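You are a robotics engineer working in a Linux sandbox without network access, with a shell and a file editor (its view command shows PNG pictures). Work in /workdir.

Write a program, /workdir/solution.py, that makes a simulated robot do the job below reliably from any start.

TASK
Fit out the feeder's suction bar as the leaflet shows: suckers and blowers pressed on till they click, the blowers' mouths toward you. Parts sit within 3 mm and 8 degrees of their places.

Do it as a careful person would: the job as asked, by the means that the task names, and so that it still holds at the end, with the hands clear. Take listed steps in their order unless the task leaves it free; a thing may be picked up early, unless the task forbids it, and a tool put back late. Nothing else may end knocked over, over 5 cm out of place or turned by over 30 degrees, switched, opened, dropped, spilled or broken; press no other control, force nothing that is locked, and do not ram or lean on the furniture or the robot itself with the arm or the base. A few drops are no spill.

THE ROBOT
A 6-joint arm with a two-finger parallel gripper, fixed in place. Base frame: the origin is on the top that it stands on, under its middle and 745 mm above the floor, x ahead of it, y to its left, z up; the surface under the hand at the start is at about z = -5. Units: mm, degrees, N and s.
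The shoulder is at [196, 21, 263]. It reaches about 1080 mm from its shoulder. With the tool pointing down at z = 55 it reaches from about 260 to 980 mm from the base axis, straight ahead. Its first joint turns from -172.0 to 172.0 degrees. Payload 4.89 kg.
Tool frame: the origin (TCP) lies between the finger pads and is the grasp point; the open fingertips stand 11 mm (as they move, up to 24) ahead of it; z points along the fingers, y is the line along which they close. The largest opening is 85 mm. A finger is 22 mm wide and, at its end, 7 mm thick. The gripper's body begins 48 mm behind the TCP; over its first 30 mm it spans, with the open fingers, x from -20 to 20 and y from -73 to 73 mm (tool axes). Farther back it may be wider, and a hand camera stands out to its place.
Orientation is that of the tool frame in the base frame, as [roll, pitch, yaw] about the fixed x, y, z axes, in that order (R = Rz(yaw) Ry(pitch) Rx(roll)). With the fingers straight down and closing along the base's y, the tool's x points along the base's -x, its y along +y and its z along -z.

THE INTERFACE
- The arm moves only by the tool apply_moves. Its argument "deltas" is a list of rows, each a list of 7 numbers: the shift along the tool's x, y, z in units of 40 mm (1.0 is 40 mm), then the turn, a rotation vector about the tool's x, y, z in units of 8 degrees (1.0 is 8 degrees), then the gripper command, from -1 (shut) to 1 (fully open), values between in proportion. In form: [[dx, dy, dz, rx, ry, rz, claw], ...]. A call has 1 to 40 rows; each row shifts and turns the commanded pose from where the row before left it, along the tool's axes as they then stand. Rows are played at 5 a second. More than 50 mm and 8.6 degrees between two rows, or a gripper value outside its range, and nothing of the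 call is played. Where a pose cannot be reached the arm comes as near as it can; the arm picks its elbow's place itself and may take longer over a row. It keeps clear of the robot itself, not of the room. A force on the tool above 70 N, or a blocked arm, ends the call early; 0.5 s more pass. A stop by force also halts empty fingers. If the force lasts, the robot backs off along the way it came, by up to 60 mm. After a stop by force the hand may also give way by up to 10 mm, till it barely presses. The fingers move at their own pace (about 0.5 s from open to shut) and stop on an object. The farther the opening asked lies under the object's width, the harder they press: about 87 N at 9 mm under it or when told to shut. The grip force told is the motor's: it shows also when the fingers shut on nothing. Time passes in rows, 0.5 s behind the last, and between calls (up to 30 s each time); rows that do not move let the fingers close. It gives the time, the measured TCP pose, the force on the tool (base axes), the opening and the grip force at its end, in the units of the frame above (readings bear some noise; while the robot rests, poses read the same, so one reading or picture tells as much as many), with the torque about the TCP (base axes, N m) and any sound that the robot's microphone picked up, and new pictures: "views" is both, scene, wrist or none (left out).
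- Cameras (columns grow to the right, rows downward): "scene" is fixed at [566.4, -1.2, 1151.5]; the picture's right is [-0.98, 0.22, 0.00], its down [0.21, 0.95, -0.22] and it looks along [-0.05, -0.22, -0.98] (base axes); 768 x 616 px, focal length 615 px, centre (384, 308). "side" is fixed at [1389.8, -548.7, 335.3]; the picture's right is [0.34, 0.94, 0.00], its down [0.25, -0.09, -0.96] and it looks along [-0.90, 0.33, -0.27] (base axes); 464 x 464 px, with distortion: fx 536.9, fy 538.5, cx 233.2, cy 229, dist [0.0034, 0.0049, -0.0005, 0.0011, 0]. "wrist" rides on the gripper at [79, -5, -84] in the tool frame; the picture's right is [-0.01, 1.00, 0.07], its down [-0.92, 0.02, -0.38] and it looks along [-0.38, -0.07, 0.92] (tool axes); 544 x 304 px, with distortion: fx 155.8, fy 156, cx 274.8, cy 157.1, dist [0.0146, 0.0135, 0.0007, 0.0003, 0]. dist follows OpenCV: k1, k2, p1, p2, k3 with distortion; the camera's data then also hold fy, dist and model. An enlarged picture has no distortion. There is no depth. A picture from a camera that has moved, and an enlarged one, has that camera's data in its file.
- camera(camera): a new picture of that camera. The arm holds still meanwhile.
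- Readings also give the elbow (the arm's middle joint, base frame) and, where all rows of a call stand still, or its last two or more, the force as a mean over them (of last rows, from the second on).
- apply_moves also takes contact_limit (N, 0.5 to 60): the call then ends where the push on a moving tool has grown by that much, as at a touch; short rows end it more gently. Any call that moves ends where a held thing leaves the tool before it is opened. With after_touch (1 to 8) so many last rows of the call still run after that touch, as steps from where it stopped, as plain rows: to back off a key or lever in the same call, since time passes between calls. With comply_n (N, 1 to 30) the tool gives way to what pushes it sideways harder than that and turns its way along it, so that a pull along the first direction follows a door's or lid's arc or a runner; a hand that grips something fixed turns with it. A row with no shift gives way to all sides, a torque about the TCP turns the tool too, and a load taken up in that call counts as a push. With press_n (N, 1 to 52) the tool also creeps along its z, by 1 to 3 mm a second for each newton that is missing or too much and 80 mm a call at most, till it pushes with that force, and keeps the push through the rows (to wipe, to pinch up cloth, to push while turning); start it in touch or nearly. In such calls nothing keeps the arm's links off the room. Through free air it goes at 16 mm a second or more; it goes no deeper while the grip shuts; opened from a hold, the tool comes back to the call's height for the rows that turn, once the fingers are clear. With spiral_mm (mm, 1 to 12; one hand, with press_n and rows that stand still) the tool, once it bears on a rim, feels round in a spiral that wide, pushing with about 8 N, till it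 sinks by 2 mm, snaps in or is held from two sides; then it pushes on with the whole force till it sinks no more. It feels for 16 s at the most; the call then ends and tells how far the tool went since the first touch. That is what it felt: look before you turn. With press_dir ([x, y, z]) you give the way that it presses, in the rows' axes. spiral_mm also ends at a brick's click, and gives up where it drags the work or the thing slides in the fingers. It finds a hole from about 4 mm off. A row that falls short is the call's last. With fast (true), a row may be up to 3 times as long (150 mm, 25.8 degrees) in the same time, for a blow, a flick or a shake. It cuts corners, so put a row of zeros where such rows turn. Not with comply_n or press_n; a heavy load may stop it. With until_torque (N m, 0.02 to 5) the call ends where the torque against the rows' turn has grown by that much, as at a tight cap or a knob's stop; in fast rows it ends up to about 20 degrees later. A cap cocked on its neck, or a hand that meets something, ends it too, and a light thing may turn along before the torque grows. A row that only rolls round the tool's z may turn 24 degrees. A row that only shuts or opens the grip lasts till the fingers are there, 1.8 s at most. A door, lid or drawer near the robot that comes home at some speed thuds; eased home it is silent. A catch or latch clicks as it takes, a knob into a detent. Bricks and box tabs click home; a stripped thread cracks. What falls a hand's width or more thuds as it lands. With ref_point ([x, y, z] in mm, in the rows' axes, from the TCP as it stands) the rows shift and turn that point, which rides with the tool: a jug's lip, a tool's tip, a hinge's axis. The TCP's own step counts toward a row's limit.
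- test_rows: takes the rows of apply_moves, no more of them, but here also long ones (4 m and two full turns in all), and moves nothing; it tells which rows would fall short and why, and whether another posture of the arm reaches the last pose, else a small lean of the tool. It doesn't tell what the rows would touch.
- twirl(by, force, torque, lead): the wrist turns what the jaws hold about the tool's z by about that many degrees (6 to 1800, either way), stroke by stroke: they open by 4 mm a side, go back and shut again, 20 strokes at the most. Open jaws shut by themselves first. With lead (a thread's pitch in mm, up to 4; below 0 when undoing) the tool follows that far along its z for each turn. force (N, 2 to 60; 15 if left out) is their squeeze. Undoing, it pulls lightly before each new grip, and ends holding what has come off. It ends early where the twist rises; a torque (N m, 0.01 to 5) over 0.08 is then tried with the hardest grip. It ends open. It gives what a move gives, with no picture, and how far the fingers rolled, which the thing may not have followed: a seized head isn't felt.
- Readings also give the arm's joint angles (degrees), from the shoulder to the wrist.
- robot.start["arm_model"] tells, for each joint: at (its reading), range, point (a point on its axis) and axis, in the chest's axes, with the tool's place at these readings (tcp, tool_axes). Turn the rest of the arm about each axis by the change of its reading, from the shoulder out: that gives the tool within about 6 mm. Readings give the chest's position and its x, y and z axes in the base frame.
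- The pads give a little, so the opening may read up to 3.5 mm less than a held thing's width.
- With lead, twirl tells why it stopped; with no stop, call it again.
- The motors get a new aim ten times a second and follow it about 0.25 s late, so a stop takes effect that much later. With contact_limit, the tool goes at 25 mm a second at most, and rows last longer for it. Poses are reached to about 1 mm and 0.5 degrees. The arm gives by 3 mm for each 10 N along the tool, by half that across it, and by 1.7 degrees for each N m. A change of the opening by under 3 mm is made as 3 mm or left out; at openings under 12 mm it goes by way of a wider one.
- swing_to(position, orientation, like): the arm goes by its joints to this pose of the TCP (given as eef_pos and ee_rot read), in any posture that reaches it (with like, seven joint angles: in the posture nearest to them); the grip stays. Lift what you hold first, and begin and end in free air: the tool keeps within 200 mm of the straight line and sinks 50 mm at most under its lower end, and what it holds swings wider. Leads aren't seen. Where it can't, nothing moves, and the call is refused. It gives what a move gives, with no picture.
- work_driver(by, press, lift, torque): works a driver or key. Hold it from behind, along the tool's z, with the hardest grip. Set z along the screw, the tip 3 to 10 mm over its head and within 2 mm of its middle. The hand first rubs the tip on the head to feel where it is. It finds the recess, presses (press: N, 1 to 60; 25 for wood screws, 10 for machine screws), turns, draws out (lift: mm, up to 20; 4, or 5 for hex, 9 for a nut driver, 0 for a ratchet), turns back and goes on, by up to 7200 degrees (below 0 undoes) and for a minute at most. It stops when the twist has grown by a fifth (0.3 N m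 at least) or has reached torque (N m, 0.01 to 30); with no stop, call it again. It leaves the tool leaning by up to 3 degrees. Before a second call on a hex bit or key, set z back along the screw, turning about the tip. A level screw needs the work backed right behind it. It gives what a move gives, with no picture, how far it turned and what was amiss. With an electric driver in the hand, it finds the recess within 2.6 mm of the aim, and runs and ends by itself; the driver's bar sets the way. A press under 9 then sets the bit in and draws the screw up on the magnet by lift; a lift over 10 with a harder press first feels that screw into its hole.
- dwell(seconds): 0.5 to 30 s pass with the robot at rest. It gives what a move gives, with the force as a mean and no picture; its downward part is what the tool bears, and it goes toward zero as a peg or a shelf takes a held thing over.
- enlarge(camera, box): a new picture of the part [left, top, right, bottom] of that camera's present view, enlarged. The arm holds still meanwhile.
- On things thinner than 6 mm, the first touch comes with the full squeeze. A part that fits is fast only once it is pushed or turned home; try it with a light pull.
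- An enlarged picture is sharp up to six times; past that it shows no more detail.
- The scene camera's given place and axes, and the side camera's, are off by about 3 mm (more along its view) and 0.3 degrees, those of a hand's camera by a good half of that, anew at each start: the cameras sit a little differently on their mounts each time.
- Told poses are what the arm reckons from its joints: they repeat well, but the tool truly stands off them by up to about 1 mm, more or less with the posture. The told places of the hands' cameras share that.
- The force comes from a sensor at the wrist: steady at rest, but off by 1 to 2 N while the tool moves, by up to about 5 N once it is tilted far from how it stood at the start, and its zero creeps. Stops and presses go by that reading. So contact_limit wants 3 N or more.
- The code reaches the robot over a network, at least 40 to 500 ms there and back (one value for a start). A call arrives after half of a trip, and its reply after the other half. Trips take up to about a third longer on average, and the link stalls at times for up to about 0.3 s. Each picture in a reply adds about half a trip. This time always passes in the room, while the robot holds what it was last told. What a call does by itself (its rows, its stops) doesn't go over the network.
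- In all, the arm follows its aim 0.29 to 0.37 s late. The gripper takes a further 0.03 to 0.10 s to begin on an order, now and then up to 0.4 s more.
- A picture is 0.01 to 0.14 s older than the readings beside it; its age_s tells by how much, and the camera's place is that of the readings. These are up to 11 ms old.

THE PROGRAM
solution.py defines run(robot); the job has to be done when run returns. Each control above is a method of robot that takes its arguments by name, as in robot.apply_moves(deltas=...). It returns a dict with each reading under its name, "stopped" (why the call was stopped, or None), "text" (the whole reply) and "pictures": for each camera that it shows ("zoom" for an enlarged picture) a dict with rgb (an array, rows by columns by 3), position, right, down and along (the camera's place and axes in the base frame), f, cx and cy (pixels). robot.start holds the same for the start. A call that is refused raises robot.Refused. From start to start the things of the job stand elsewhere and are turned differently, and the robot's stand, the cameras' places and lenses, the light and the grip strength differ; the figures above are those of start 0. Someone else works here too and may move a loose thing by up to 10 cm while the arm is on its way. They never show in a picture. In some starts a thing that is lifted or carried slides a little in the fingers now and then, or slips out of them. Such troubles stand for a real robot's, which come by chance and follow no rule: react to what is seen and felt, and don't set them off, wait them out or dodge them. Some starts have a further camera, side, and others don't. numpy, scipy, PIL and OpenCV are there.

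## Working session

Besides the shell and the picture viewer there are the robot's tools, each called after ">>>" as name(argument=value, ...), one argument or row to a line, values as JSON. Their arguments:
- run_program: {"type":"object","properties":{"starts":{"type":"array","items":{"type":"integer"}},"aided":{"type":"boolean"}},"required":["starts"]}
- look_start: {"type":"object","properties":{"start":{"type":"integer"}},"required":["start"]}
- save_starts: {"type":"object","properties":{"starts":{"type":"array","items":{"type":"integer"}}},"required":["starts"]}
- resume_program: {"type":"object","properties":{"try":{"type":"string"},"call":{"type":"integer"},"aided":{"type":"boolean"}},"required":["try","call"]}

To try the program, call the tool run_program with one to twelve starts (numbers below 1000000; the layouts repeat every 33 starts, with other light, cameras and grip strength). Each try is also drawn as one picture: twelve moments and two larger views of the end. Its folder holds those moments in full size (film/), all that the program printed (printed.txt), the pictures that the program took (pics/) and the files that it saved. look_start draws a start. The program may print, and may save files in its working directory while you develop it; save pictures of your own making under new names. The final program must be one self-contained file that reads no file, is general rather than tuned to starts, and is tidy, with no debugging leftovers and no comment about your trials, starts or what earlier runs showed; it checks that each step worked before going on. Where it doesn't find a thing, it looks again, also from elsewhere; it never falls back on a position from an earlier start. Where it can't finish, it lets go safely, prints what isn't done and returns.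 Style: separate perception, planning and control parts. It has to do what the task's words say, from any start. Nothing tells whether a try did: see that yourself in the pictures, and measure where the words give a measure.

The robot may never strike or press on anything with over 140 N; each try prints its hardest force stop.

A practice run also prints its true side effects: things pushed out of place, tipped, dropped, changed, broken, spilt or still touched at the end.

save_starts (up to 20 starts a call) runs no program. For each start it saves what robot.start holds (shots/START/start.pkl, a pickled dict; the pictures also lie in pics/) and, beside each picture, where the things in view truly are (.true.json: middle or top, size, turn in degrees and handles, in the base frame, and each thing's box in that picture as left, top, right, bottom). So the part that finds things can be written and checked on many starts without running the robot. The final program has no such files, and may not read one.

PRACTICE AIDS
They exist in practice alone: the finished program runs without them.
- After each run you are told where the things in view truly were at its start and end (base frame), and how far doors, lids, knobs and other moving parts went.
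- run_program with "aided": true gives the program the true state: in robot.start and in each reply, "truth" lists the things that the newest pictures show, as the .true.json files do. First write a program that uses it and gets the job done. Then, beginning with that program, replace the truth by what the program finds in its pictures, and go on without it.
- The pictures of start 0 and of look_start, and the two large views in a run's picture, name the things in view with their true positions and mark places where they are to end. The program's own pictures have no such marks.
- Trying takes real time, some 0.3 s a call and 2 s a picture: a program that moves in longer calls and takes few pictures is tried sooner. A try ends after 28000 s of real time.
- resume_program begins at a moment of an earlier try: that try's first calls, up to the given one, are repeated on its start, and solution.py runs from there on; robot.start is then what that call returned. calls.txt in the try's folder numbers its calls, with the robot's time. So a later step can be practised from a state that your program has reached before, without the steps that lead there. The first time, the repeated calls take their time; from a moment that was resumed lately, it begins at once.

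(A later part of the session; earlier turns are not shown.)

```bash
cd /workdir && cat src/30_world.py src/32_plans.py
```

```text
# ======================================================================================
# Planning
# ======================================================================================


class World:
    """What is known of the bench, and how much room it leaves the arm."""
    BENCH, BAR, PARTS, THINGS, ROBOT = range(5)
    AMPLE = np.array([14.0, 14.0, 14.0, 35.0, 20.0])

    def __init__(self, kinematics, hand):
        self.kinematics, self.hand = kinematics, hand
        self.bar = None
        self.height_map = None
        self.loose = []      # parts on the bench
        self.seated = {}     # parts on the bar, by (kind, seat)

    def parts(self, but=None):
        return [part for part in (*self.loose, *self.seated.values()) if part is not but]

    def near(self, part, reach):
        """The other parts and the pieces of the bar that are within some reach of a part."""
        return [thing for thing in self.parts(part) + self.bar.boxes if thing.distance(part.middle) < reach]

    def free_seats(self, kind):
        return [seat for seat in kind.seats if (kind, seat) not in self.seated]

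    def missing(self, kind):
        return len(self.free_seats(kind)) > sum(part.kind is kind for part in self.loose)

    def is_vacant(self, point):
        return all(part.distance(point) > 2 for part in self.parts())

    def gaps(self, pose, opening, held=None, ignore=None):
        """The room to spare toward the bench, the bar, the parts, other things and the robot itself.

        Below zero, the pose is too tight. A held part is given in tool axes.
        """
        joints = self.kinematics.joints(pose)
        if joints is None:
            return np.full(5, -100.0)
        balls = self.hand.balls(opening)
        hand = np.c_[apply(pose, balls[:, :3]), balls[:, 3] + 0.8 + 0.04 * (FINGER_REACH - balls[:, 2])]
        if held is not None:
            hand = np.vstack([hand, np.c_[apply(pose, held.points), np.full(len(held.points), -1.0)]])
        links = self.kinematics.links(joints)
        upper, fore, *wrist = (link.balls() for link in links[1:])
        outer = np.vstack([hand, *wrist])
        gaps = self.AMPLE.copy()
        gaps[self.ROBOT] = min(gap(STAND + (links[0],), outer) - 8, gap(links[1:3], hand) - 8,
                               gap(links[1:2], wrist[-1]) - 8, gap(STAND[2:3], np.vstack([upper[6:], fore])) - 8)
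        if self.bar is not None:
            low = outer[outer[:, 2] - outer[:, 3] < self.bar.centre[2] + 75]
            gaps[self.BENCH] = np.min(outer[:, 2] - outer[:, 3]) - self.bar.bench_level
            if len(low):
                middle = low[:, :3].mean(0)
                span = np.max(np.linalg.norm(low[:, :3] - middle, axis=1) + low[:, 3]) + 14
                gaps[self.BAR] = gap([box for box in self.bar.boxes if box.distance(middle) < span], low)
                gaps[self.PARTS] = gap([part for part in self.parts(ignore)
                                        if np.linalg.norm(part.middle - middle) < span + 35], low)
        if self.height_map is not None:
            beyond_shoulder = np.linalg.norm(upper[:, :2] - self.kinematics.root[:2], axis=1) > 240
            arm = np.vstack([outer, fore, upper[beyond_shoulder]])
            # The map overstates low things most, so low down some overlap with it is borne.
            arm[:, 3] -= np.interp(arm[:, 2] - self.bar.bench_level, (20, 150), (22, 8))
            gaps[self.THINGS] = gap([self.height_map], arm)
        return np.minimum(gaps, self.AMPLE)

    def tightness(self, poses, opening, held=None, ignore=None):
        """A cost for how little room there is at some poses; infinite if one of them is too tight."""
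        least = self.AMPLE
        for pose in poses:
            least = np.minimum(least, self.gaps(pose, opening, held, ignore))
            if least.min() < 0:
                return np.inf
        return (1 - least / self.AMPLE) ** 3 @ (0, 15, 20, 90, 50)

    def open_spots(self):
        """Some spots on the bench that are handy and have room around them, each with a cost."""
        spots = apply(self.bar.pose, lattice((X, 420, 35), (Y, 420, 35))) * (1, 1, 0) + Z * self.bar.bench_level
        things = self.bar.boxes + self.parts() + [self.height_map, STAND_PLATE]
        room = np.min([thing.distance(spots + Z * 5) for thing in things], 0)
        costs = (np.maximum(100 - room, 0) + 0.03 * np.linalg.norm(spots - self.bar.centre, axis=1)
                 + 0.3 * np.linalg.norm([self.kinematics.within_reach(spot, 380, 720) - spot for spot in spots], axis=1))
        chosen = []
        for k in np.argsort(costs):
            if len(chosen) < 12 and room[k] > 45 and all(np.linalg.norm(spots[k] - spot) > 75 for _, spot in chosen):
                chosen.append((costs[k], spots[k]))
        return chosen


def gap(things, balls):
    """The least distance between some things and some balls."""
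    return min((np.min(thing.distance(balls[:, :3]) - balls[:, 3]) for thing in things), default=np.inf)


def backed_off(pose, distances):
    return [pose @ shift(-Z * distance) for distance in distances]


def raised(pose, heights):
    return [shift(Z * height) @ pose for height in heights]


def effort(world, start, goal):
    """A cost for the way from a pose, if one is given, to a goal; infinite if that is out of reach."""
    there, here = (None if pose is None else world.kinematics.joints(pose) for pose in (goal, start))
    if there is None or here is None:
        return np.inf if there is None else 0.0
    return 0.02 * np.linalg.norm(goal[:3, 3] - start[:3, 3]) + 0.04 * abs(there[-1] - here[-1])


def cheapest(candidates, further_cost, enough=40):
    """The cheapest of some (cost, choice), or (inf, None). A further cost, which takes time to work
    out, is added to the most promising ones until enough of them have proved feasible."""
    best = (np.inf, None)
    for cost, choice in sorted(candidates, key=lambda candidate: candidate[0]):
        if cost >= best[0] or enough == 0:
            break
        cost += further_cost(choice)
        enough -= cost < np.inf
        if cost < best[0]:
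            best = (cost, choice)
    return best


LOOKOUT_LEVEL = 400.0


def viewpoint(world, position, yaw, opening):
    """A free pose near a position, with the fingers down and the camera's side about toward yaw."""
    candidates = [(abs(twist) + 0.3 * abs(aside) + 0.3 * (nearest - 330) + 0.3 * up,
                   hand_pose(world.kinematics.within_reach(position + np.cross(Z, unit(position)) * aside,
                                                           nearest, 760) + Z * up, yaw + twist))
                  for twist in (0, 20, -20) for aside in (0, 80, -80, 160, -160)
                  for nearest in (330, 400, 470) for up in (0, 40)]
    return cheapest(candidates, lambda pose: world.tightness([pose], opening))[1]


def lookouts(world, frame, opening):
    """High poses round the origin of a frame, from which the wrist camera looks over the bench."""
    poses = [viewpoint(world, apply(frame, (x, y, 0)) * (1, 1, 0) + Z * LOOKOUT_LEVEL,
                       azimuth(frame[:3, 0]) + yaw, opening)
             for x, y, yaw in ((260, 0, 180), (0, 170, 90), (-260, 0, 0), (0, -170, -90))]
    return [pose for pose in poses if pose is not None]


def close_viewpoints(world, spot, opening, start):
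    """Up to two poses from which the wrist camera has a slanting, open view of a spot, from different sides."""
    things = [thing for thing in world.parts() + world.bar.boxes if 8 < thing.distance(spot) < 120]
    around = spot + lattice((X, 10, 10), (Y, 10, 10))

    def further_cost(pose):
        eye = apply(pose, world.hand.eye)
        hidden = np.mean(np.any([thing.hides(eye, around) for thing in things], 0))
        return 150 * hidden + world.tightness(raised(pose, (0, 60, 140)), opening)

    candidates = [(abs(lean + 20) + 0.2 * distance, yaw, hand_pose(spot, yaw, lean) @ shift((20, 0, -distance)))
                  for yaw in range(0, 360, 30) for lean in (-20, 0, 20) for distance in (115, 160)]
    for _ in range(2):
        pose = cheapest([(cost + effort(world, start, pose), pose) for cost, _, pose in candidates], further_cost)[1]
        if pose is not None:
            yield pose
            candidates = [c for c in candidates if abs(wrap(c[1] - azimuth(pose[:3, 1]) - 90)) > 70]


def joint_path(kinematics, stations, step):
    """Poses along straight runs in joint space, no farther apart than one row of a move may go."""
    poses = []
    for a, b in zip(stations, stations[1:]):
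        fine = [kinematics.pose(joints) for joints in np.linspace(a, b, 13)]
        rows = [max(np.linalg.norm(q[:3, 3] - p[:3, 3]) / step, np.linalg.norm(rotation_between(p, q)) / 7.5,
                    np.abs(b - a).max() / 120) for p, q in zip(fine, fine[1:])]
        progress = np.r_[0, np.cumsum(rows)]
        shares = np.interp(np.linspace(0, progress[-1], int(np.ceil(progress[-1])) + 1), progress, np.linspace(0, 1, 13))
        poses += [kinematics.pose(a + (b - a) * share) for share in shares[1:]]
    return poses


def route(world, start, start_joints, goal, opening, held):
    """The lowest way from one pose to another that keeps clear of everything, or None."""
    kinematics = world.kinematics

    def over(pose, level, drawn_in):
        position = np.array([*pose[:2, 3], max(pose[2, 3], level)])
        if drawn_in:
            return hand_pose(kinematics.within_reach(position, 440, 740), azimuth(pose[:3, 1]) + 90)
        return shift(position - pose[:3, 3]) @ pose

    at_start = world.gaps(start, opening, held) if kinematics.joints(start) is not None else world.AMPLE
    wanted = np.minimum(at_start, world.gaps(goal, opening, held))
    best = (np.inf, None)
    for level, out, back in itertools.product((0, 110, 150, 200, 280, LOOKOUT_LEVEL), (False, True), (False, True)):
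        stations = [kinematics.joints(pose) for pose in (over(start, level, out), over(goal, level, back), goal)]
        if any(joints is None for joints in stations) or ((out or back) and level < 150):
            continue
        stations = [start_joints] + stations[int(np.abs(stations[0] - start_joints).max() < 1):]
        least = wanted
        for pose in joint_path(kinematics, stations, 16):
            least = np.minimum(least, world.gaps(pose, opening, held))
            if np.any(least < np.minimum(wanted, 6) - 2):
                break
        else:
            if np.max(wanted - least) < best[0] - 2:
                best = (np.max(wanted - least), joint_path(kinematics, stations, 40 if held is None else 30))
            if best[0] < 3:
                break
    return best[1]


HOVER = 55.0             # the hand comes in and leaves along its fingers by this much
LIFT = 45.0              # a part goes straight up from the bench, and down to it, by this much
STAND_OFF = 25.0         # a part waits so far over its seat that the camera sees both
LEAST_ENGAGEMENT = 5.0
LEANS = (0, -10, 10, -20, 20, -30, 30, -37, 40, 46, 52, 58)


@dataclass
class Load:
    """What the hand holds."""
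    part: Part           # in tool axes
    width: float         # between the pads


@dataclass
class Grasp:
    part: Part
    pose: np.ndarray     # of the hand
    width: float
    opening: float       # on the way in
    flipped: bool = False

    @property
    def hover(self):
        return self.pose @ shift(-Z * HOVER)

    @cached_property
    def load(self):
        """Flipped, a part with two like ends has the other one as its top."""
        part = self.part.turned(self.part.pose[:3, 0] * 180 * self.flipped)
        return Load(part.at(inverse(self.pose) @ part.pose), self.width)

    def moved_to(self, part):
        """The same grasp of a part that was seen anew, or None if that rests in another way."""
        if part.pose[2, :3] @ self.part.pose[2, :3] < 0.99:
            return None
        yaw = 0.0 if abs(part.axis[2]) > 0.9 else wrap(azimuth(part.axis) - azimuth(self.part.axis))
        swapped = part.kind.reversible and abs(yaw) > 90
        motion = shift(part.grip_point) @ turn(Z * (yaw + 180 * swapped)) @ shift(-self.part.grip_point)
        return Grasp(part, motion @ self.pose, self.width, self.opening, self.flipped != swapped)


@dataclass
class Placement:
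    pose: np.ndarray     # of the hand when it lets go
    opening: float       # to let go
    descent: float       # length of the straight way down to it
    seat: Seat = None    # none on the bench


@dataclass
class Stroke:
    """Work on a part that is on the bar: the hand comes in to the first pose and leaves from the last."""
    poses: list
    opening: float


def pad_contact(held):
    """The length of a part's widest band that lies between the pads."""
    z = np.arange(0.25, held.kind.height, 0.5)
    band = apply(held.frame, z[np.interp(z, *zip(*held.kind.outline)) >= held.kind.grip[1], None] * Z)
    return 0.5 * np.sum((np.abs(band[:, 0]) < FINGER_HALF_WIDTH - 1.5) & (band[:, 2] < FINGER_REACH - 0.5))


def mouth_gap(hand, load, opening):
    """How near the fingers come to the mouth of a blower that they take by its body."""
    if not load.part.kind.has_mouth or load.width > load.part.width:
        return np.inf
    fingers = np.vstack([hand.balls(load.width), hand.balls(opening)])[:, :3]
    way_in = Z * np.array([0, 1.7, 3.4, 10])[:, None, None]
    return load.part.mouth_distance(fingers[fingers[:, 2] > -20] - way_in).min()


def fingertip_edge(pose):
    """The middle of the lower edge of the fingertips."""
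    return min(apply(pose, [(side * FINGER_HALF_WIDTH, 0, FINGER_REACH) for side in (1, -1)]), key=lambda p: p[2])


def hand_on(point, yaw, lean, floor, side=0.0, depth=8.0):
    """The hand with a point so deep between its fingertips, but no lower than a floor allows."""
    pose = hand_pose(point, yaw, lean) @ shift((side, 0, depth - FINGER_REACH))
    return shift(Z * max(floor + (1.3 if lean else 2.5) - fingertip_edge(pose)[2], 0)) @ pose


def holds_on_standing(part, bar):
    """Rows of cost, hand pose, width and whether the part counts as flipped."""
    ahead = azimuth((part if part.kind.has_mouth else bar).pose[:3, 0])
    for yaw, lean in itertools.product(range(0, 360, 15), LEANS):
        for side, depth in ((0, 9), (5, 9), (-5, 9), (0, 2)):
            yield (abs(lean - 40 * (part.axis[2] < 0)) + 2 * abs(side) + 9 - depth,
                   hand_on(part.grip_point, ahead + yaw, lean, bar.bench_level, side, depth), part.width, False)


def holds_on_lying(part, bar):
    """A blower is best taken from mouth to back, since the hand can then lean far toward its top."""
    if part.kind.has_mouth:
        span = (MOUTH_X[1] + 1) * part.scale + part.width / 2
        head = apply(part.frame, Z * np.mean(MOUTH_Z)) + unit(part.pose[:3, 0] * (1, 1, 0)) * (span - part.width) / 2
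        holds = [(0, head, span, False), (20, part.grip_point, part.width, False)]
    else:
        holds = [(abs(along), part.grip_point + part.axis * along, part.width, along < 0)
                 for along in (1, 5, -1, -5)[:4 if part.kind.reversible else 1]]
    for (cost, point, width, flipped), yaw, lean in itertools.product(holds, (0, 180), LEANS):
        yield cost + 0.2 * abs(lean), hand_on(point, azimuth(part.axis) + yaw, lean, bar.bench_level), width, flipped


def holds_endwise(part, bar):
    """A lying part taken by its two ends. That only serves to bring it into the open."""
    low, high = part.kind.outline[0][0], part.kind.height
    length = np.ptp(part.points @ unit(part.axis * (1, 1, 0)))
    for yaw, lean, side in itertools.product((90, -90), LEANS, (0, 5, -5)):
        pose = hand_on(apply(part.frame, Z * (low + high) / 2), azimuth(part.axis) + yaw, lean, bar.bench_level, side)
        yield 40 + abs(lean) + abs(side), pose, length, False


def plan_lift(world, grasp):
    """The cost and the poses of taking a grasped part away, straight up or else back along the fingers."""
    up = raised(grasp.pose, (8, 25, LIFT))
    back = up[:1] + backed_off(up[0], (18, 36, HOVER))
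    return cheapest([(0, up), (5, back)],
                    lambda poses: 0.3 * world.tightness(poses, grasp.width, grasp.load.part, grasp.part))


def grasp_cost(world, grasp):
    if pad_contact(grasp.load.part) < 5 or mouth_gap(world.hand, grasp.load, grasp.opening) < 1.2:
        return np.inf
    cost = world.tightness(backed_off(grasp.pose, (0, 12, 30, HOVER)), grasp.opening, ignore=grasp.part)
    if cost < np.inf:
        eye = apply(grasp.hover, world.hand.eye)
        hidden = np.any([thing.hides(eye, grasp.part.points) for thing in world.near(grasp.part, 80)], 0)
        cost += 40 * np.mean(hidden) + plan_lift(world, grasp)[0]
    return cost


def placement_cost(world, load, placement):
    pose = placement.pose
    cost = world.tightness(backed_off(pose, (0, 15, HOVER)), placement.opening)
    if cost < np.inf:
        cost += 0.3 * world.tightness(raised(pose, (placement.descent / 2, placement.descent)), load.width)
        neighbours = [part for (_, seat), part in world.seated.items() if seat != placement.seat]
        if gap(neighbours, np.c_[apply(pose, load.part.points), np.ones(len(load.part.points))]) < 0:
            return np.inf
    return cost


def seat_candidates(world, load, seat):
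    """Ways to bring a load down on a seat. What stays short of home slides or is pressed down."""
    kind, bar = load.part.kind, world.bar
    home, travel = bar.home(kind, seat), kind.travel * bar.scale
    hand = home @ inverse(load.part.pose)
    lean = angle_between(hand[:3, 2], -Z)
    least, most = max(bar.centre[2] + 1.5 - fingertip_edge(hand)[2], 0), travel - LEAST_ENGAGEMENT
    if least > most or lean > 68 or apply(hand, world.hand.eye)[2] < bar.centre[2] + seat.height + 10:
        return
    square = azimuth(bar.pose[:3, 0]) - azimuth(hand[:3, 1])
    spins = [(square + spin, 30 * kind.has_mouth) for spin in range(0, 360, 15)] + [(0, 0)] * kind.has_mouth
    for (spin, twisting), short in itertools.product(spins, {least, min(least + 8, most), most}):
        pose = shift(Z * short) @ home @ turn(Z * spin) @ inverse(load.part.pose)
        for spare, more in ((9, 0), (3.5, 6)):
            yield (0.6 * lean + 4 * short + twisting + more,
                   Placement(pose, load.width + spare, travel - short + STAND_OFF, seat))


def plan_seating(world, load, start=None):
    """The cost and the best way of bringing a load on a free seat."""
    return cheapest([(cost + effort(world, start, placement.pose), placement)
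                     for seat in world.free_seats(load.part.kind)
                     for cost, placement in seat_candidates(world, load, seat)],
                    lambda placement: placement_cost(world, load, placement))


def restful_leans(held):
    """Costs and leans of the hand at which a held part is near to resting, the right way up if possible."""
    def miss(rest, lean):
        up, wanted = (hand_pose(0 * Z, 0, lean) @ held.pose)[2, :3], rest[2, :3]
        if held.kind.has_mouth:
            return angle_between(up, wanted)
        return abs(angle_between(np.abs(up) if held.kind.reversible else up, Z) - angle_between(wanted, Z))

    for rest in resting_poses(held.kind):
        lean = min(range(-38, 60, 2), key=lambda lean: miss(rest, lean) + 0.1 * abs(lean))
        if miss(rest, lean) < (3 if abs(rest[2, 2]) > 0.9 else 30):
            yield angle_between(rest[:3, 2], Z) + 2 * miss(rest, lean), lean


def plan_set_down(world, load, start=None):
    """The cost and the best way of putting a load on the bench where it is easy to take again."""
    def further_cost(placement):
        part, cost = load.part.at(placement.pose @ load.part.pose), 0.0
        if abs(part.axis[2]) < 0.9:
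            retake = hand_on(part.top, azimuth(-part.axis), LEANS[-1], world.bar.bench_level)
            cost = world.tightness(backed_off(retake, (0, HOVER + 25)) + raised(retake, [LIFT]), 40)
        return cost if cost == np.inf else cost + placement_cost(world, load, placement)

    candidates = []
    for (unrest, lean), (crowding, spot) in itertools.product(restful_leans(load.part), world.open_spots()):
        for yaw in range(0, 360, 30):
            pose = hand_pose(spot, yaw, lean) @ shift(-load.part.middle)
            lowest = min(apply(pose, load.part.points)[:, 2].min(), fingertip_edge(pose)[2] - 1.3)
            pose = shift(Z * (spot[2] - lowest)) @ pose
            candidates.append((unrest + crowding + effort(world, start, pose), Placement(pose, load.width + 8, LIFT)))
    return cheapest(candidates, further_cost, 15)


def plan_grasp(world, part, start, for_seat):
    """The best grasp of a part to bring it either on a seat or into the open, or None."""
    onward_costs = {}

    def further_cost(grasp):
        held = grasp.load.part
        key = (round(grasp.width), *np.round(held.middle), *np.round(held.axis * 20))
        cost = grasp_cost(world, grasp) if onward_costs.get(key, 0) < np.inf else np.inf
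        if cost < np.inf and key not in onward_costs:
            onward_costs[key] = (plan_seating if for_seat else plan_set_down)(world, grasp.load)[0]
        return cost + onward_costs.get(key, 0)

    if abs(part.axis[2]) > 0.9:
        holds = holds_on_standing(part, world.bar)
    else:
        holds = [*holds_on_lying(part, world.bar), *(() if for_seat else holds_endwise(part, world.bar))]
    return cheapest([(cost + more + effort(world, start, pose), Grasp(part, pose, width, width + spare, flipped))
                     for cost, pose, width, flipped in holds for spare, more in ((12, 0), (5, 8))], further_cost)[1]


def choose_grasp(world, kind, start):
    """A grasp that brings a part of this kind on a seat, or at least into the open, or that takes
    a neighbour out of its way. None if there is no such grasp."""
    parts = sorted((part for part in world.loose if part.kind is kind), key=lambda part: part.distance(start[:3, 3]))
    neighbours = [other for part in parts for other in world.loose
                  if other.kind is not kind and other.distance(part.middle) < 50]
    options = [(part, True) for part in parts] + [(part, False) for part in parts + neighbours]
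    return next(filter(None, (plan_grasp(world, part, start, for_seat) for part, for_seat in options)), None)


def best_stroke(world, part, start, candidates):
    def further_cost(stroke):
        poses = stroke.poses + [pose for end in {0, len(stroke.poses) - 1}
                                for pose in backed_off(stroke.poses[end], (20, HOVER))]
        cost = world.tightness(poses, stroke.opening, ignore=part)
        if cost < np.inf and np.ptp([world.kinematics.joints(pose)[-1] for pose in poses]) > 200:
            return np.inf
        return cost

    return cheapest([(cost + effort(world, start, stroke.poses[0]), stroke) for cost, stroke in candidates],
                    further_cost)[1]


def plan_twist(world, part, angle, start):
    """A stroke that turns a blower in its hole by an angle, or by a share of it where room is short."""
    candidates, opening = [], part.width + 7
    for yaw, lean in itertools.product((0, 180), LEANS):
        grip = hand_on(part.top - Z * 6, azimuth(part.pose[:3, 0]) + yaw, lean, -np.inf)
        if mouth_gap(world.hand, Grasp(part, grip, part.width, opening).load, opening) > 0.4:
            for share in (1, 0.5, 0.25):
                angles = np.linspace(0, angle * share, int(abs(angle) * share / 7) + 2)
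                arc = [shift(part.middle) @ turn(Z * a) @ shift(-part.middle) @ grip for a in angles]
                candidates.append((abs(lean) + 200 * (1 - share), Stroke(arc, opening)))
    return best_stroke(world, part, start, candidates)


def plan_press(world, point, opening, start, part=None):
    """A stroke that sets the fingertips, or their lower edge if the hand has to lean, on a point."""
    along_bar = azimuth(world.bar.pose[:3, 0])
    return best_stroke(world, part, start, [
        (2 * abs(lean), Stroke([hand_pose(point, along_bar + yaw, lean)
                                @ shift((FINGER_HALF_WIDTH * np.sign(lean), 0, -FINGER_REACH))], opening))
        for yaw in range(0, 360, 15) for lean in range(-30, 31, 6)])
```

```bash
cd /workdir && cat src/40_arm.py src/42_scout.py
```

```text
# ======================================================================================
# Control
# ======================================================================================

TRAVEL_OPENING = 30.0
SQUEEZE = 6.0            # the fingers are asked to shut this far under a part's width
LIGHT_TOUCH, FIRM_TOUCH, HARDEST_PRESS = 5.0, 10.0, 58.0
SIDEWAYS_STIFFNESS = 6.0
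HEIGHT_TOLERANCE, MOUTH_TOLERANCE = 1.6, 3.0


class Setback(Exception):
    """A step did not work out."""


class Arm:
    """Moves the hand and keeps the latest readings."""
    SHIFT_UNIT, TURN_UNIT, MOST_ROWS = 40.0, 8.0, 40

    def __init__(self, robot):
        self.robot = robot
        self.asked_opening = FULL_OPENING
        self.load = None
        self.clicks = 0
        self._read(robot.start)
        picture = robot.start["pictures"]["wrist"]
        camera = shift(picture["position"])
        camera[:3, :3] = View(picture).axes
        self.world = World(Kinematics(robot.start), Hand(inverse(self.pose) @ camera))

    def _read(self, reply):
        self.pose = shift(reply["eef_pos"])
        self.pose[:3, :3] = Rotation.from_euler("xyz", reply["ee_rot"], degrees=True).as_matrix()
        self.position = self.pose[:3, 3]
        self.joints = np.array(reply["joint angles"], float)[Kinematics.MOVING]
        self.force = np.array(reply.get("mean force", reply["wrist_force"]), float)
        self.opening, self.grip_force, self.stopped = reply["opening"], reply["gripper_force"], reply["stopped"]
        sounds = [line for line in reply["text"].splitlines() if line.startswith("heard")]
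        self.clicks += any(word in line for line in sounds for word in ("snap", "click"))
        NOW[0] = reply['t']  #DEV
        if sounds or (self.stopped and 'as much as' not in self.stopped): log('   !!', sounds, (self.stopped or '')[:90])  #DEV

    def follow(self, poses, rest=0, **options):
        """Go through these poses, then rest for some rows. Returns whether nothing stopped the arm."""
        rows = [np.r_[apply(inverse(a), b[:3, 3]) / self.SHIFT_UNIT, rotation_between(a, b) / self.TURN_UNIT]
                for a, b in zip([self.pose] + poses, poses)] + [np.zeros(6)] * rest
        rows = np.c_[rows, np.full(len(rows), 2 * self.asked_opening / FULL_OPENING - 1)].tolist()
        for first in range(0, len(rows), self.MOST_ROWS):
            try:
                self._read(self.robot.apply_moves(deltas=rows[first:first + self.MOST_ROWS], **options))
            except self.robot.Refused as refusal:
                raise Setback(f"a move was refused: {refusal}") from refusal
            if self.stopped:
                return False
        return True

    def line(self, goal, step=20.0, **options):
        return self.follow(line_of_poses(self.pose, goal, step), **options)

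    def nudge(self, way, step=20.0, **options):
        return self.line(shift(way) @ self.pose, step, **options)

    def withdraw(self):
        self.line(self.pose @ shift(-Z * HOVER), 12)

    def distance_to(self, pose):
        return np.linalg.norm(pose[:3, 3] - self.position)

    def settle(self, goal):
        """Take out what the joints' friction leaves between the hand and a nearby goal."""
        for _ in range(3):
            if self.distance_to(goal) < 0.3 or not self.line(goal, contact_limit=LIGHT_TOUCH):
                return

    def travel(self, goal, opening=None):
        """Go to a pose by a way that is clear, an empty hand taking on some opening meanwhile."""
        if opening is not None:
            self.asked_opening = float(opening)
        held, span = (self.load.part, self.load.width) if self.load else (None, self.asked_opening)
        poses = route(self.world, self.pose, self.joints, goal, span, held)
        if poses is None:
            dump(self, goal=goal, span=span)  #DEV
            raise Setback("there is no clear way for the arm")
        if not self.follow(poses):
            raise Setback(self.stopped)
        if self.distance_to(goal) > 5:
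            raise Setback("the arm fell short of its goal")

    def rest(self):
        """Stand still for a moment; returns the mean force."""
        self.follow([], rest=3)
        return self.force

    def set_opening(self, opening):
        self.asked_opening = float(np.clip(opening, 0, FULL_OPENING))
        self.follow([], rest=3)

    def feels(self, load):
        """Whether the fingers press on something that can be this load. Rubber gives way to them."""
        return self.grip_force > 1.5 and (load.part.kind.soft or abs(self.opening - load.width) < 4)


class Cameras:
    """Takes pictures and applies the corrections found for the cameras' places."""

    def __init__(self, robot, arm):
        self.robot, self.arm, self.world = robot, arm, arm.world
        self.offsets = {"scene": np.zeros(3), "wrist": np.zeros(3)}
        self.bench_tints = {}

    def _view(self, camera, picture):
        blockers = Hand.blockers(self.arm.pose, self.arm.opening)
        if camera == "scene":
            blockers += self.world.kinematics.links(self.arm.joints)
            blockers.append(Capsule(apply(self.arm.pose, -Z * 120), apply(self.arm.pose, self.world.hand.eye), 50))
        return View(picture, self.offsets[camera], blockers, self.bench_tints.get(camera))

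    def _geometry(self, camera):
        """The camera as it stands now, without a new picture."""
        picture = dict(self.robot.start["pictures"][camera])
        if camera == "wrist":
            pose = self.arm.pose @ self.world.hand.camera_pose
            picture.update(zip(("right", "down", "along", "position"), pose[:3].T))
        return self._view(camera, picture)

    def look(self, camera):
        return self._view(camera, self.robot.camera(camera=camera)["pictures"][camera])

    def zoom(self, camera, point, radius):
        """An enlarged view that takes in a radius around a point, as far as the camera sees it."""
        view = self._geometry(camera)
        half = view.size * np.clip(radius * view.pixels_per_mm(point) / view.size.min(), 0.5 / 7, 0.5)
        middle = np.clip(view.project(point) + 0.5, half, view.size - half)
        reply = self.robot.enlarge(camera=camera, box=np.r_[middle - half, middle + half].tolist())
        TRUTH[:] = reply.get('truth') or []  #DEV
        return self._view(camera, reply["pictures"]["zoom"])


class Scout:
    """Takes the cameras to where they see, and enters what they find in the world."""
    SURE_FROM_AFAR, SURE_FROM_NEAR, SURE_IN_HAND = 0.36, 0.23, 0.2     # the least merits of fits

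    def __init__(self, arm, cameras):
        self.arm, self.cameras, self.world = arm, cameras, arm.world
        self.false_leads = []    # parts that a closer look did not bear out

    def survey(self):
        """Find the bar, the parts and whatever else stands on the bench."""
        arm, world = self.arm, self.world
        arm.asked_opening = TRAVEL_OPENING
        arm.nudge(Z * max(LOOKOUT_LEVEL - arm.position[2], 0), 30)
        world.bar = self._find_bar()
        views = {"scene": [], "wrist": []}
        for _ in self._tour([None] + lookouts(world, world.bar.pose, TRAVEL_OPENING)):
            for camera, taken in views.items():
                taken.append(self.cameras.look(camera))
        self.cameras.bench_tints = {camera: bench_tint(taken, world.bar) for camera, taken in views.items()}
        self._draw_map(views)
        self._measure_bar()
        self._align_scene_camera(views["scene"])
        self.take_stock(LEAFLET_ORDER)
        self._draw_map(views)

    def _tour(self, poses):
        """Go to each of some poses that can be reached; None stands for the present one."""
        for pose in poses:
            try:
                if pose is not None:
                    self.arm.travel(pose, TRAVEL_OPENING)
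            except Setback:
                log('   tour: skipped a pose', pose[:3, 3], self.arm.position)  #DEV
                continue
            yield pose

    def _draw_map(self, views):
        world = self.world
        world.height_map = HeightMap(views["scene"] + views["wrist"], world.bar, world.loose, world.kinematics.root)

    def _find_bar(self):
        scene = self.cameras.look("scene")
        middle = scene.on_level(scene.centre, ROUGH_BENCH_LEVEL)
        for _ in self._tour([None] + lookouts(self.world, shift(middle) @ turn(Z * azimuth(middle)), TRAVEL_OPENING)):
            for camera in ("scene", "wrist"):
                rough = spot_bar(self.cameras.look(camera), middle)
                bar, support = outline_bar(self.cameras.zoom(camera, rough.centre, 200), rough)
                log('bar', camera, bar.centre, 'scale %.3f support %.2f' % (bar.scale, support))  #DEV
                if support > 0.5:
                    return bar
        raise Setback("the suction bar was not found")

    def _measure_bar(self):
        """Look at the bar from both sides and feel its height. That also calibrates the wrist camera."""
        world, bar = self.world, self.world.bar
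        poses = [viewpoint(world, apply(bar.pose, (x, 0, 115)), azimuth(bar.pose[:3, 0]) + yaw, TRAVEL_OPENING)
                 for x, yaw in ((-80, 90), (80, 90), (80, -90), (-80, -90))]
        views = [self.cameras.zoom("wrist", bar.centre, 105) for _ in self._tour(p for p in poses if p is not None)]
        if len(views) < 2:
            raise Setback("the wrist camera cannot get near the bar")
        centre = np.median([outline_bar(view, bar)[0].centre for view in views], 0)
        world.bar, _, support = measure_bar(views, bar.moved(centre - bar.centre), level_is_known=False)
        log('bar seen', len(views), world.bar.centre, 'scale %.3f support %.2f' % (world.bar.scale, support))  #DEV
        if support < 0.4:
            raise Setback("the suction bar does not look as expected")
        bar = world.bar.moved(Z * (self._feel_bar_level() - world.bar.centre[2]))
        bar, offset, _ = measure_bar(views, bar, level_is_known=True)
        self.cameras.offsets["wrist"] += offset
        world.bar = face_bar(views, bar)
        log('bar felt', bar.centre, 'yaw %.1f scale %.3f support %.2f' % (azimuth(world.bar.pose[:3, 0]), bar.scale, _), offset)  #DEV

    def _feel_bar_level(self):
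        arm = self.arm
        stroke = plan_press(self.world, self.world.bar.centre + Z * 12, 0, arm.pose)
        if stroke is None:
            raise Setback("the bar is out of reach")
        arm.travel(shift(Z * 35) @ stroke.poses[0], 0)
        touched = (arm.line(stroke.poses[0], 5, contact_limit=LIGHT_TOUCH)
                   and not arm.nudge(Z * -25, 1.5, contact_limit=LIGHT_TOUCH))
        level = fingertip_edge(arm.pose)[2]
        arm.nudge(Z * 60)
        if not touched:
            raise Setback("the bar was not felt where it was seen")
        return level

    def _align_scene_camera(self, views):
        """Shift the scene camera so that it sees the bar where the wrist camera does."""
        bar = self.world.bar
        seen, support = max((outline_bar(view, bar) for view in views), key=lambda fit: fit[1])
        log('scene offset', bar.centre - seen.centre, 'support %.2f' % support)  #DEV
        if support > 0.4:
            self.cameras.offsets["scene"] += (bar.centre - seen.centre) @ views[0].axes
            for view in views:
                view.eye += bar.centre - seen.centre

    def take_stock(self, kinds):
        """Look for the missing parts of some kinds: from here, from several places high up, then from close by."""
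        world, leads = self.world, []
        kinds = sorted(kinds, key=lambda kind: kind.colour == "steel")     # the least telling colour last
        for _ in self._tour([None] + lookouts(world, world.bar.pose, TRAVEL_OPENING)):
            for camera in ("scene", "wrist"):
                overview = Overview(self.cameras.look(camera), world.bar)
                for kind in filter(world.missing, kinds):
                    leads += [(self._follow_lead(camera, kind, spot, self.SURE_FROM_AFAR), kind, spot)
                              for spot in overview.sightings(kind, world.parts()) if world.missing(kind)]
                if not any(map(world.missing, kinds)):
                    return
        for kind in kinds:
            for spot in likeliest_spots([(merit, spot) for merit, other, spot in leads if other is kind]):
                poses = close_viewpoints(world, spot, TRAVEL_OPENING, self.arm.pose) if world.is_vacant(spot) else ()
                for _ in self._tour(pose for pose in poses if world.missing(kind)):
                    self._follow_lead("wrist", kind, spot, self.SURE_FROM_NEAR)

    def _follow_lead(self, camera, kind, spot, least_merit):
        """Enter the part at a spot if it shows clearly enough. Returns how clearly it does."""
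        world = self.world
        refuted = sum(other.kind is kind and other.distance(spot) < 15 for other in self.false_leads)
        part, merit = find_resting(self.cameras.zoom(camera, spot, 48), kind, spot, world.bar, world.parts())
        log('   lead', camera, kind.colour, spot[:2].round(), 'merit %.2f' % merit, err(part))  #DEV
        if merit > least_merit + 0.08 * refuted and world.is_vacant(part.middle):
            world.loose.append(part)
        return merit

    def forget(self, part):
        self.world.loose.remove(part)
        self.false_leads.append(part)

    def _views_of(self, point, radius):
        """Close views of a point: first from where the hand is, then from two other sides."""
        for _ in self._tour(itertools.chain([None], close_viewpoints(self.world, point, TRAVEL_OPENING, self.arm.pose))):
            yield self.cameras.zoom("wrist", point, radius)

    def look_again(self, part):
        """A loose part as the wrist camera shows it now. Its close neighbours are brought up to date too."""
        world = self.world
        for view in self._views_of(part.middle, 48):
            neighbours = [other for other in world.loose if other is not part and other.distance(part.middle) < 45]
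            for old in neighbours + [part]:
                new, merit = find_resting(view, old.kind, old.middle, world.bar, world.parts(old))
                if merit > self.SURE_FROM_NEAR:
                    world.loose[world.loose.index(old)] = new
            if merit > self.SURE_FROM_NEAR:
                log('   hover', new.middle, 'moved', new.middle - part.middle, 'merit %.2f' % merit, err(new))  #DEV
                return new
        self.forget(part)
        raise Setback("it is not where it was seen")

    def look_at_load(self, seat=None):
        """Measure how the load sits in the hand. Returns how far a seat appears from its known place."""
        arm, world = self.arm, self.world
        expected = arm.load.part.at(arm.pose @ arm.load.part.pose)
        view = self.cameras.zoom("wrist", expected.middle - Z * (20 if seat else 0), 55)
        part, merit = find_held(view, expected, arm.pose, arm.opening)
        log('   load', err(part))  #DEV
        if merit < self.SURE_IN_HAND:
            raise Setback("it does not show in the hand")
        arm.load = Load(part.at(inverse(arm.pose) @ part.pose), arm.load.width)
        return bar_offset(view, world.bar, seat, world.parts() + [part]) if seat else np.zeros(3)

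    def inspect(self, kind, seat):
        """The part of some kind on a seat, or None."""
        world = self.world
        world.seated.pop((kind, seat), None)
        middle = Part(kind, world.bar.home(kind, seat), world.bar.scale).middle
        for view in self._views_of(middle, 40):
            part, merit = find_seated(view, kind, seat, world.bar, world.parts())
            if merit > self.SURE_FROM_NEAR:
                world.seated[kind, seat] = part
                return part
        return None
```

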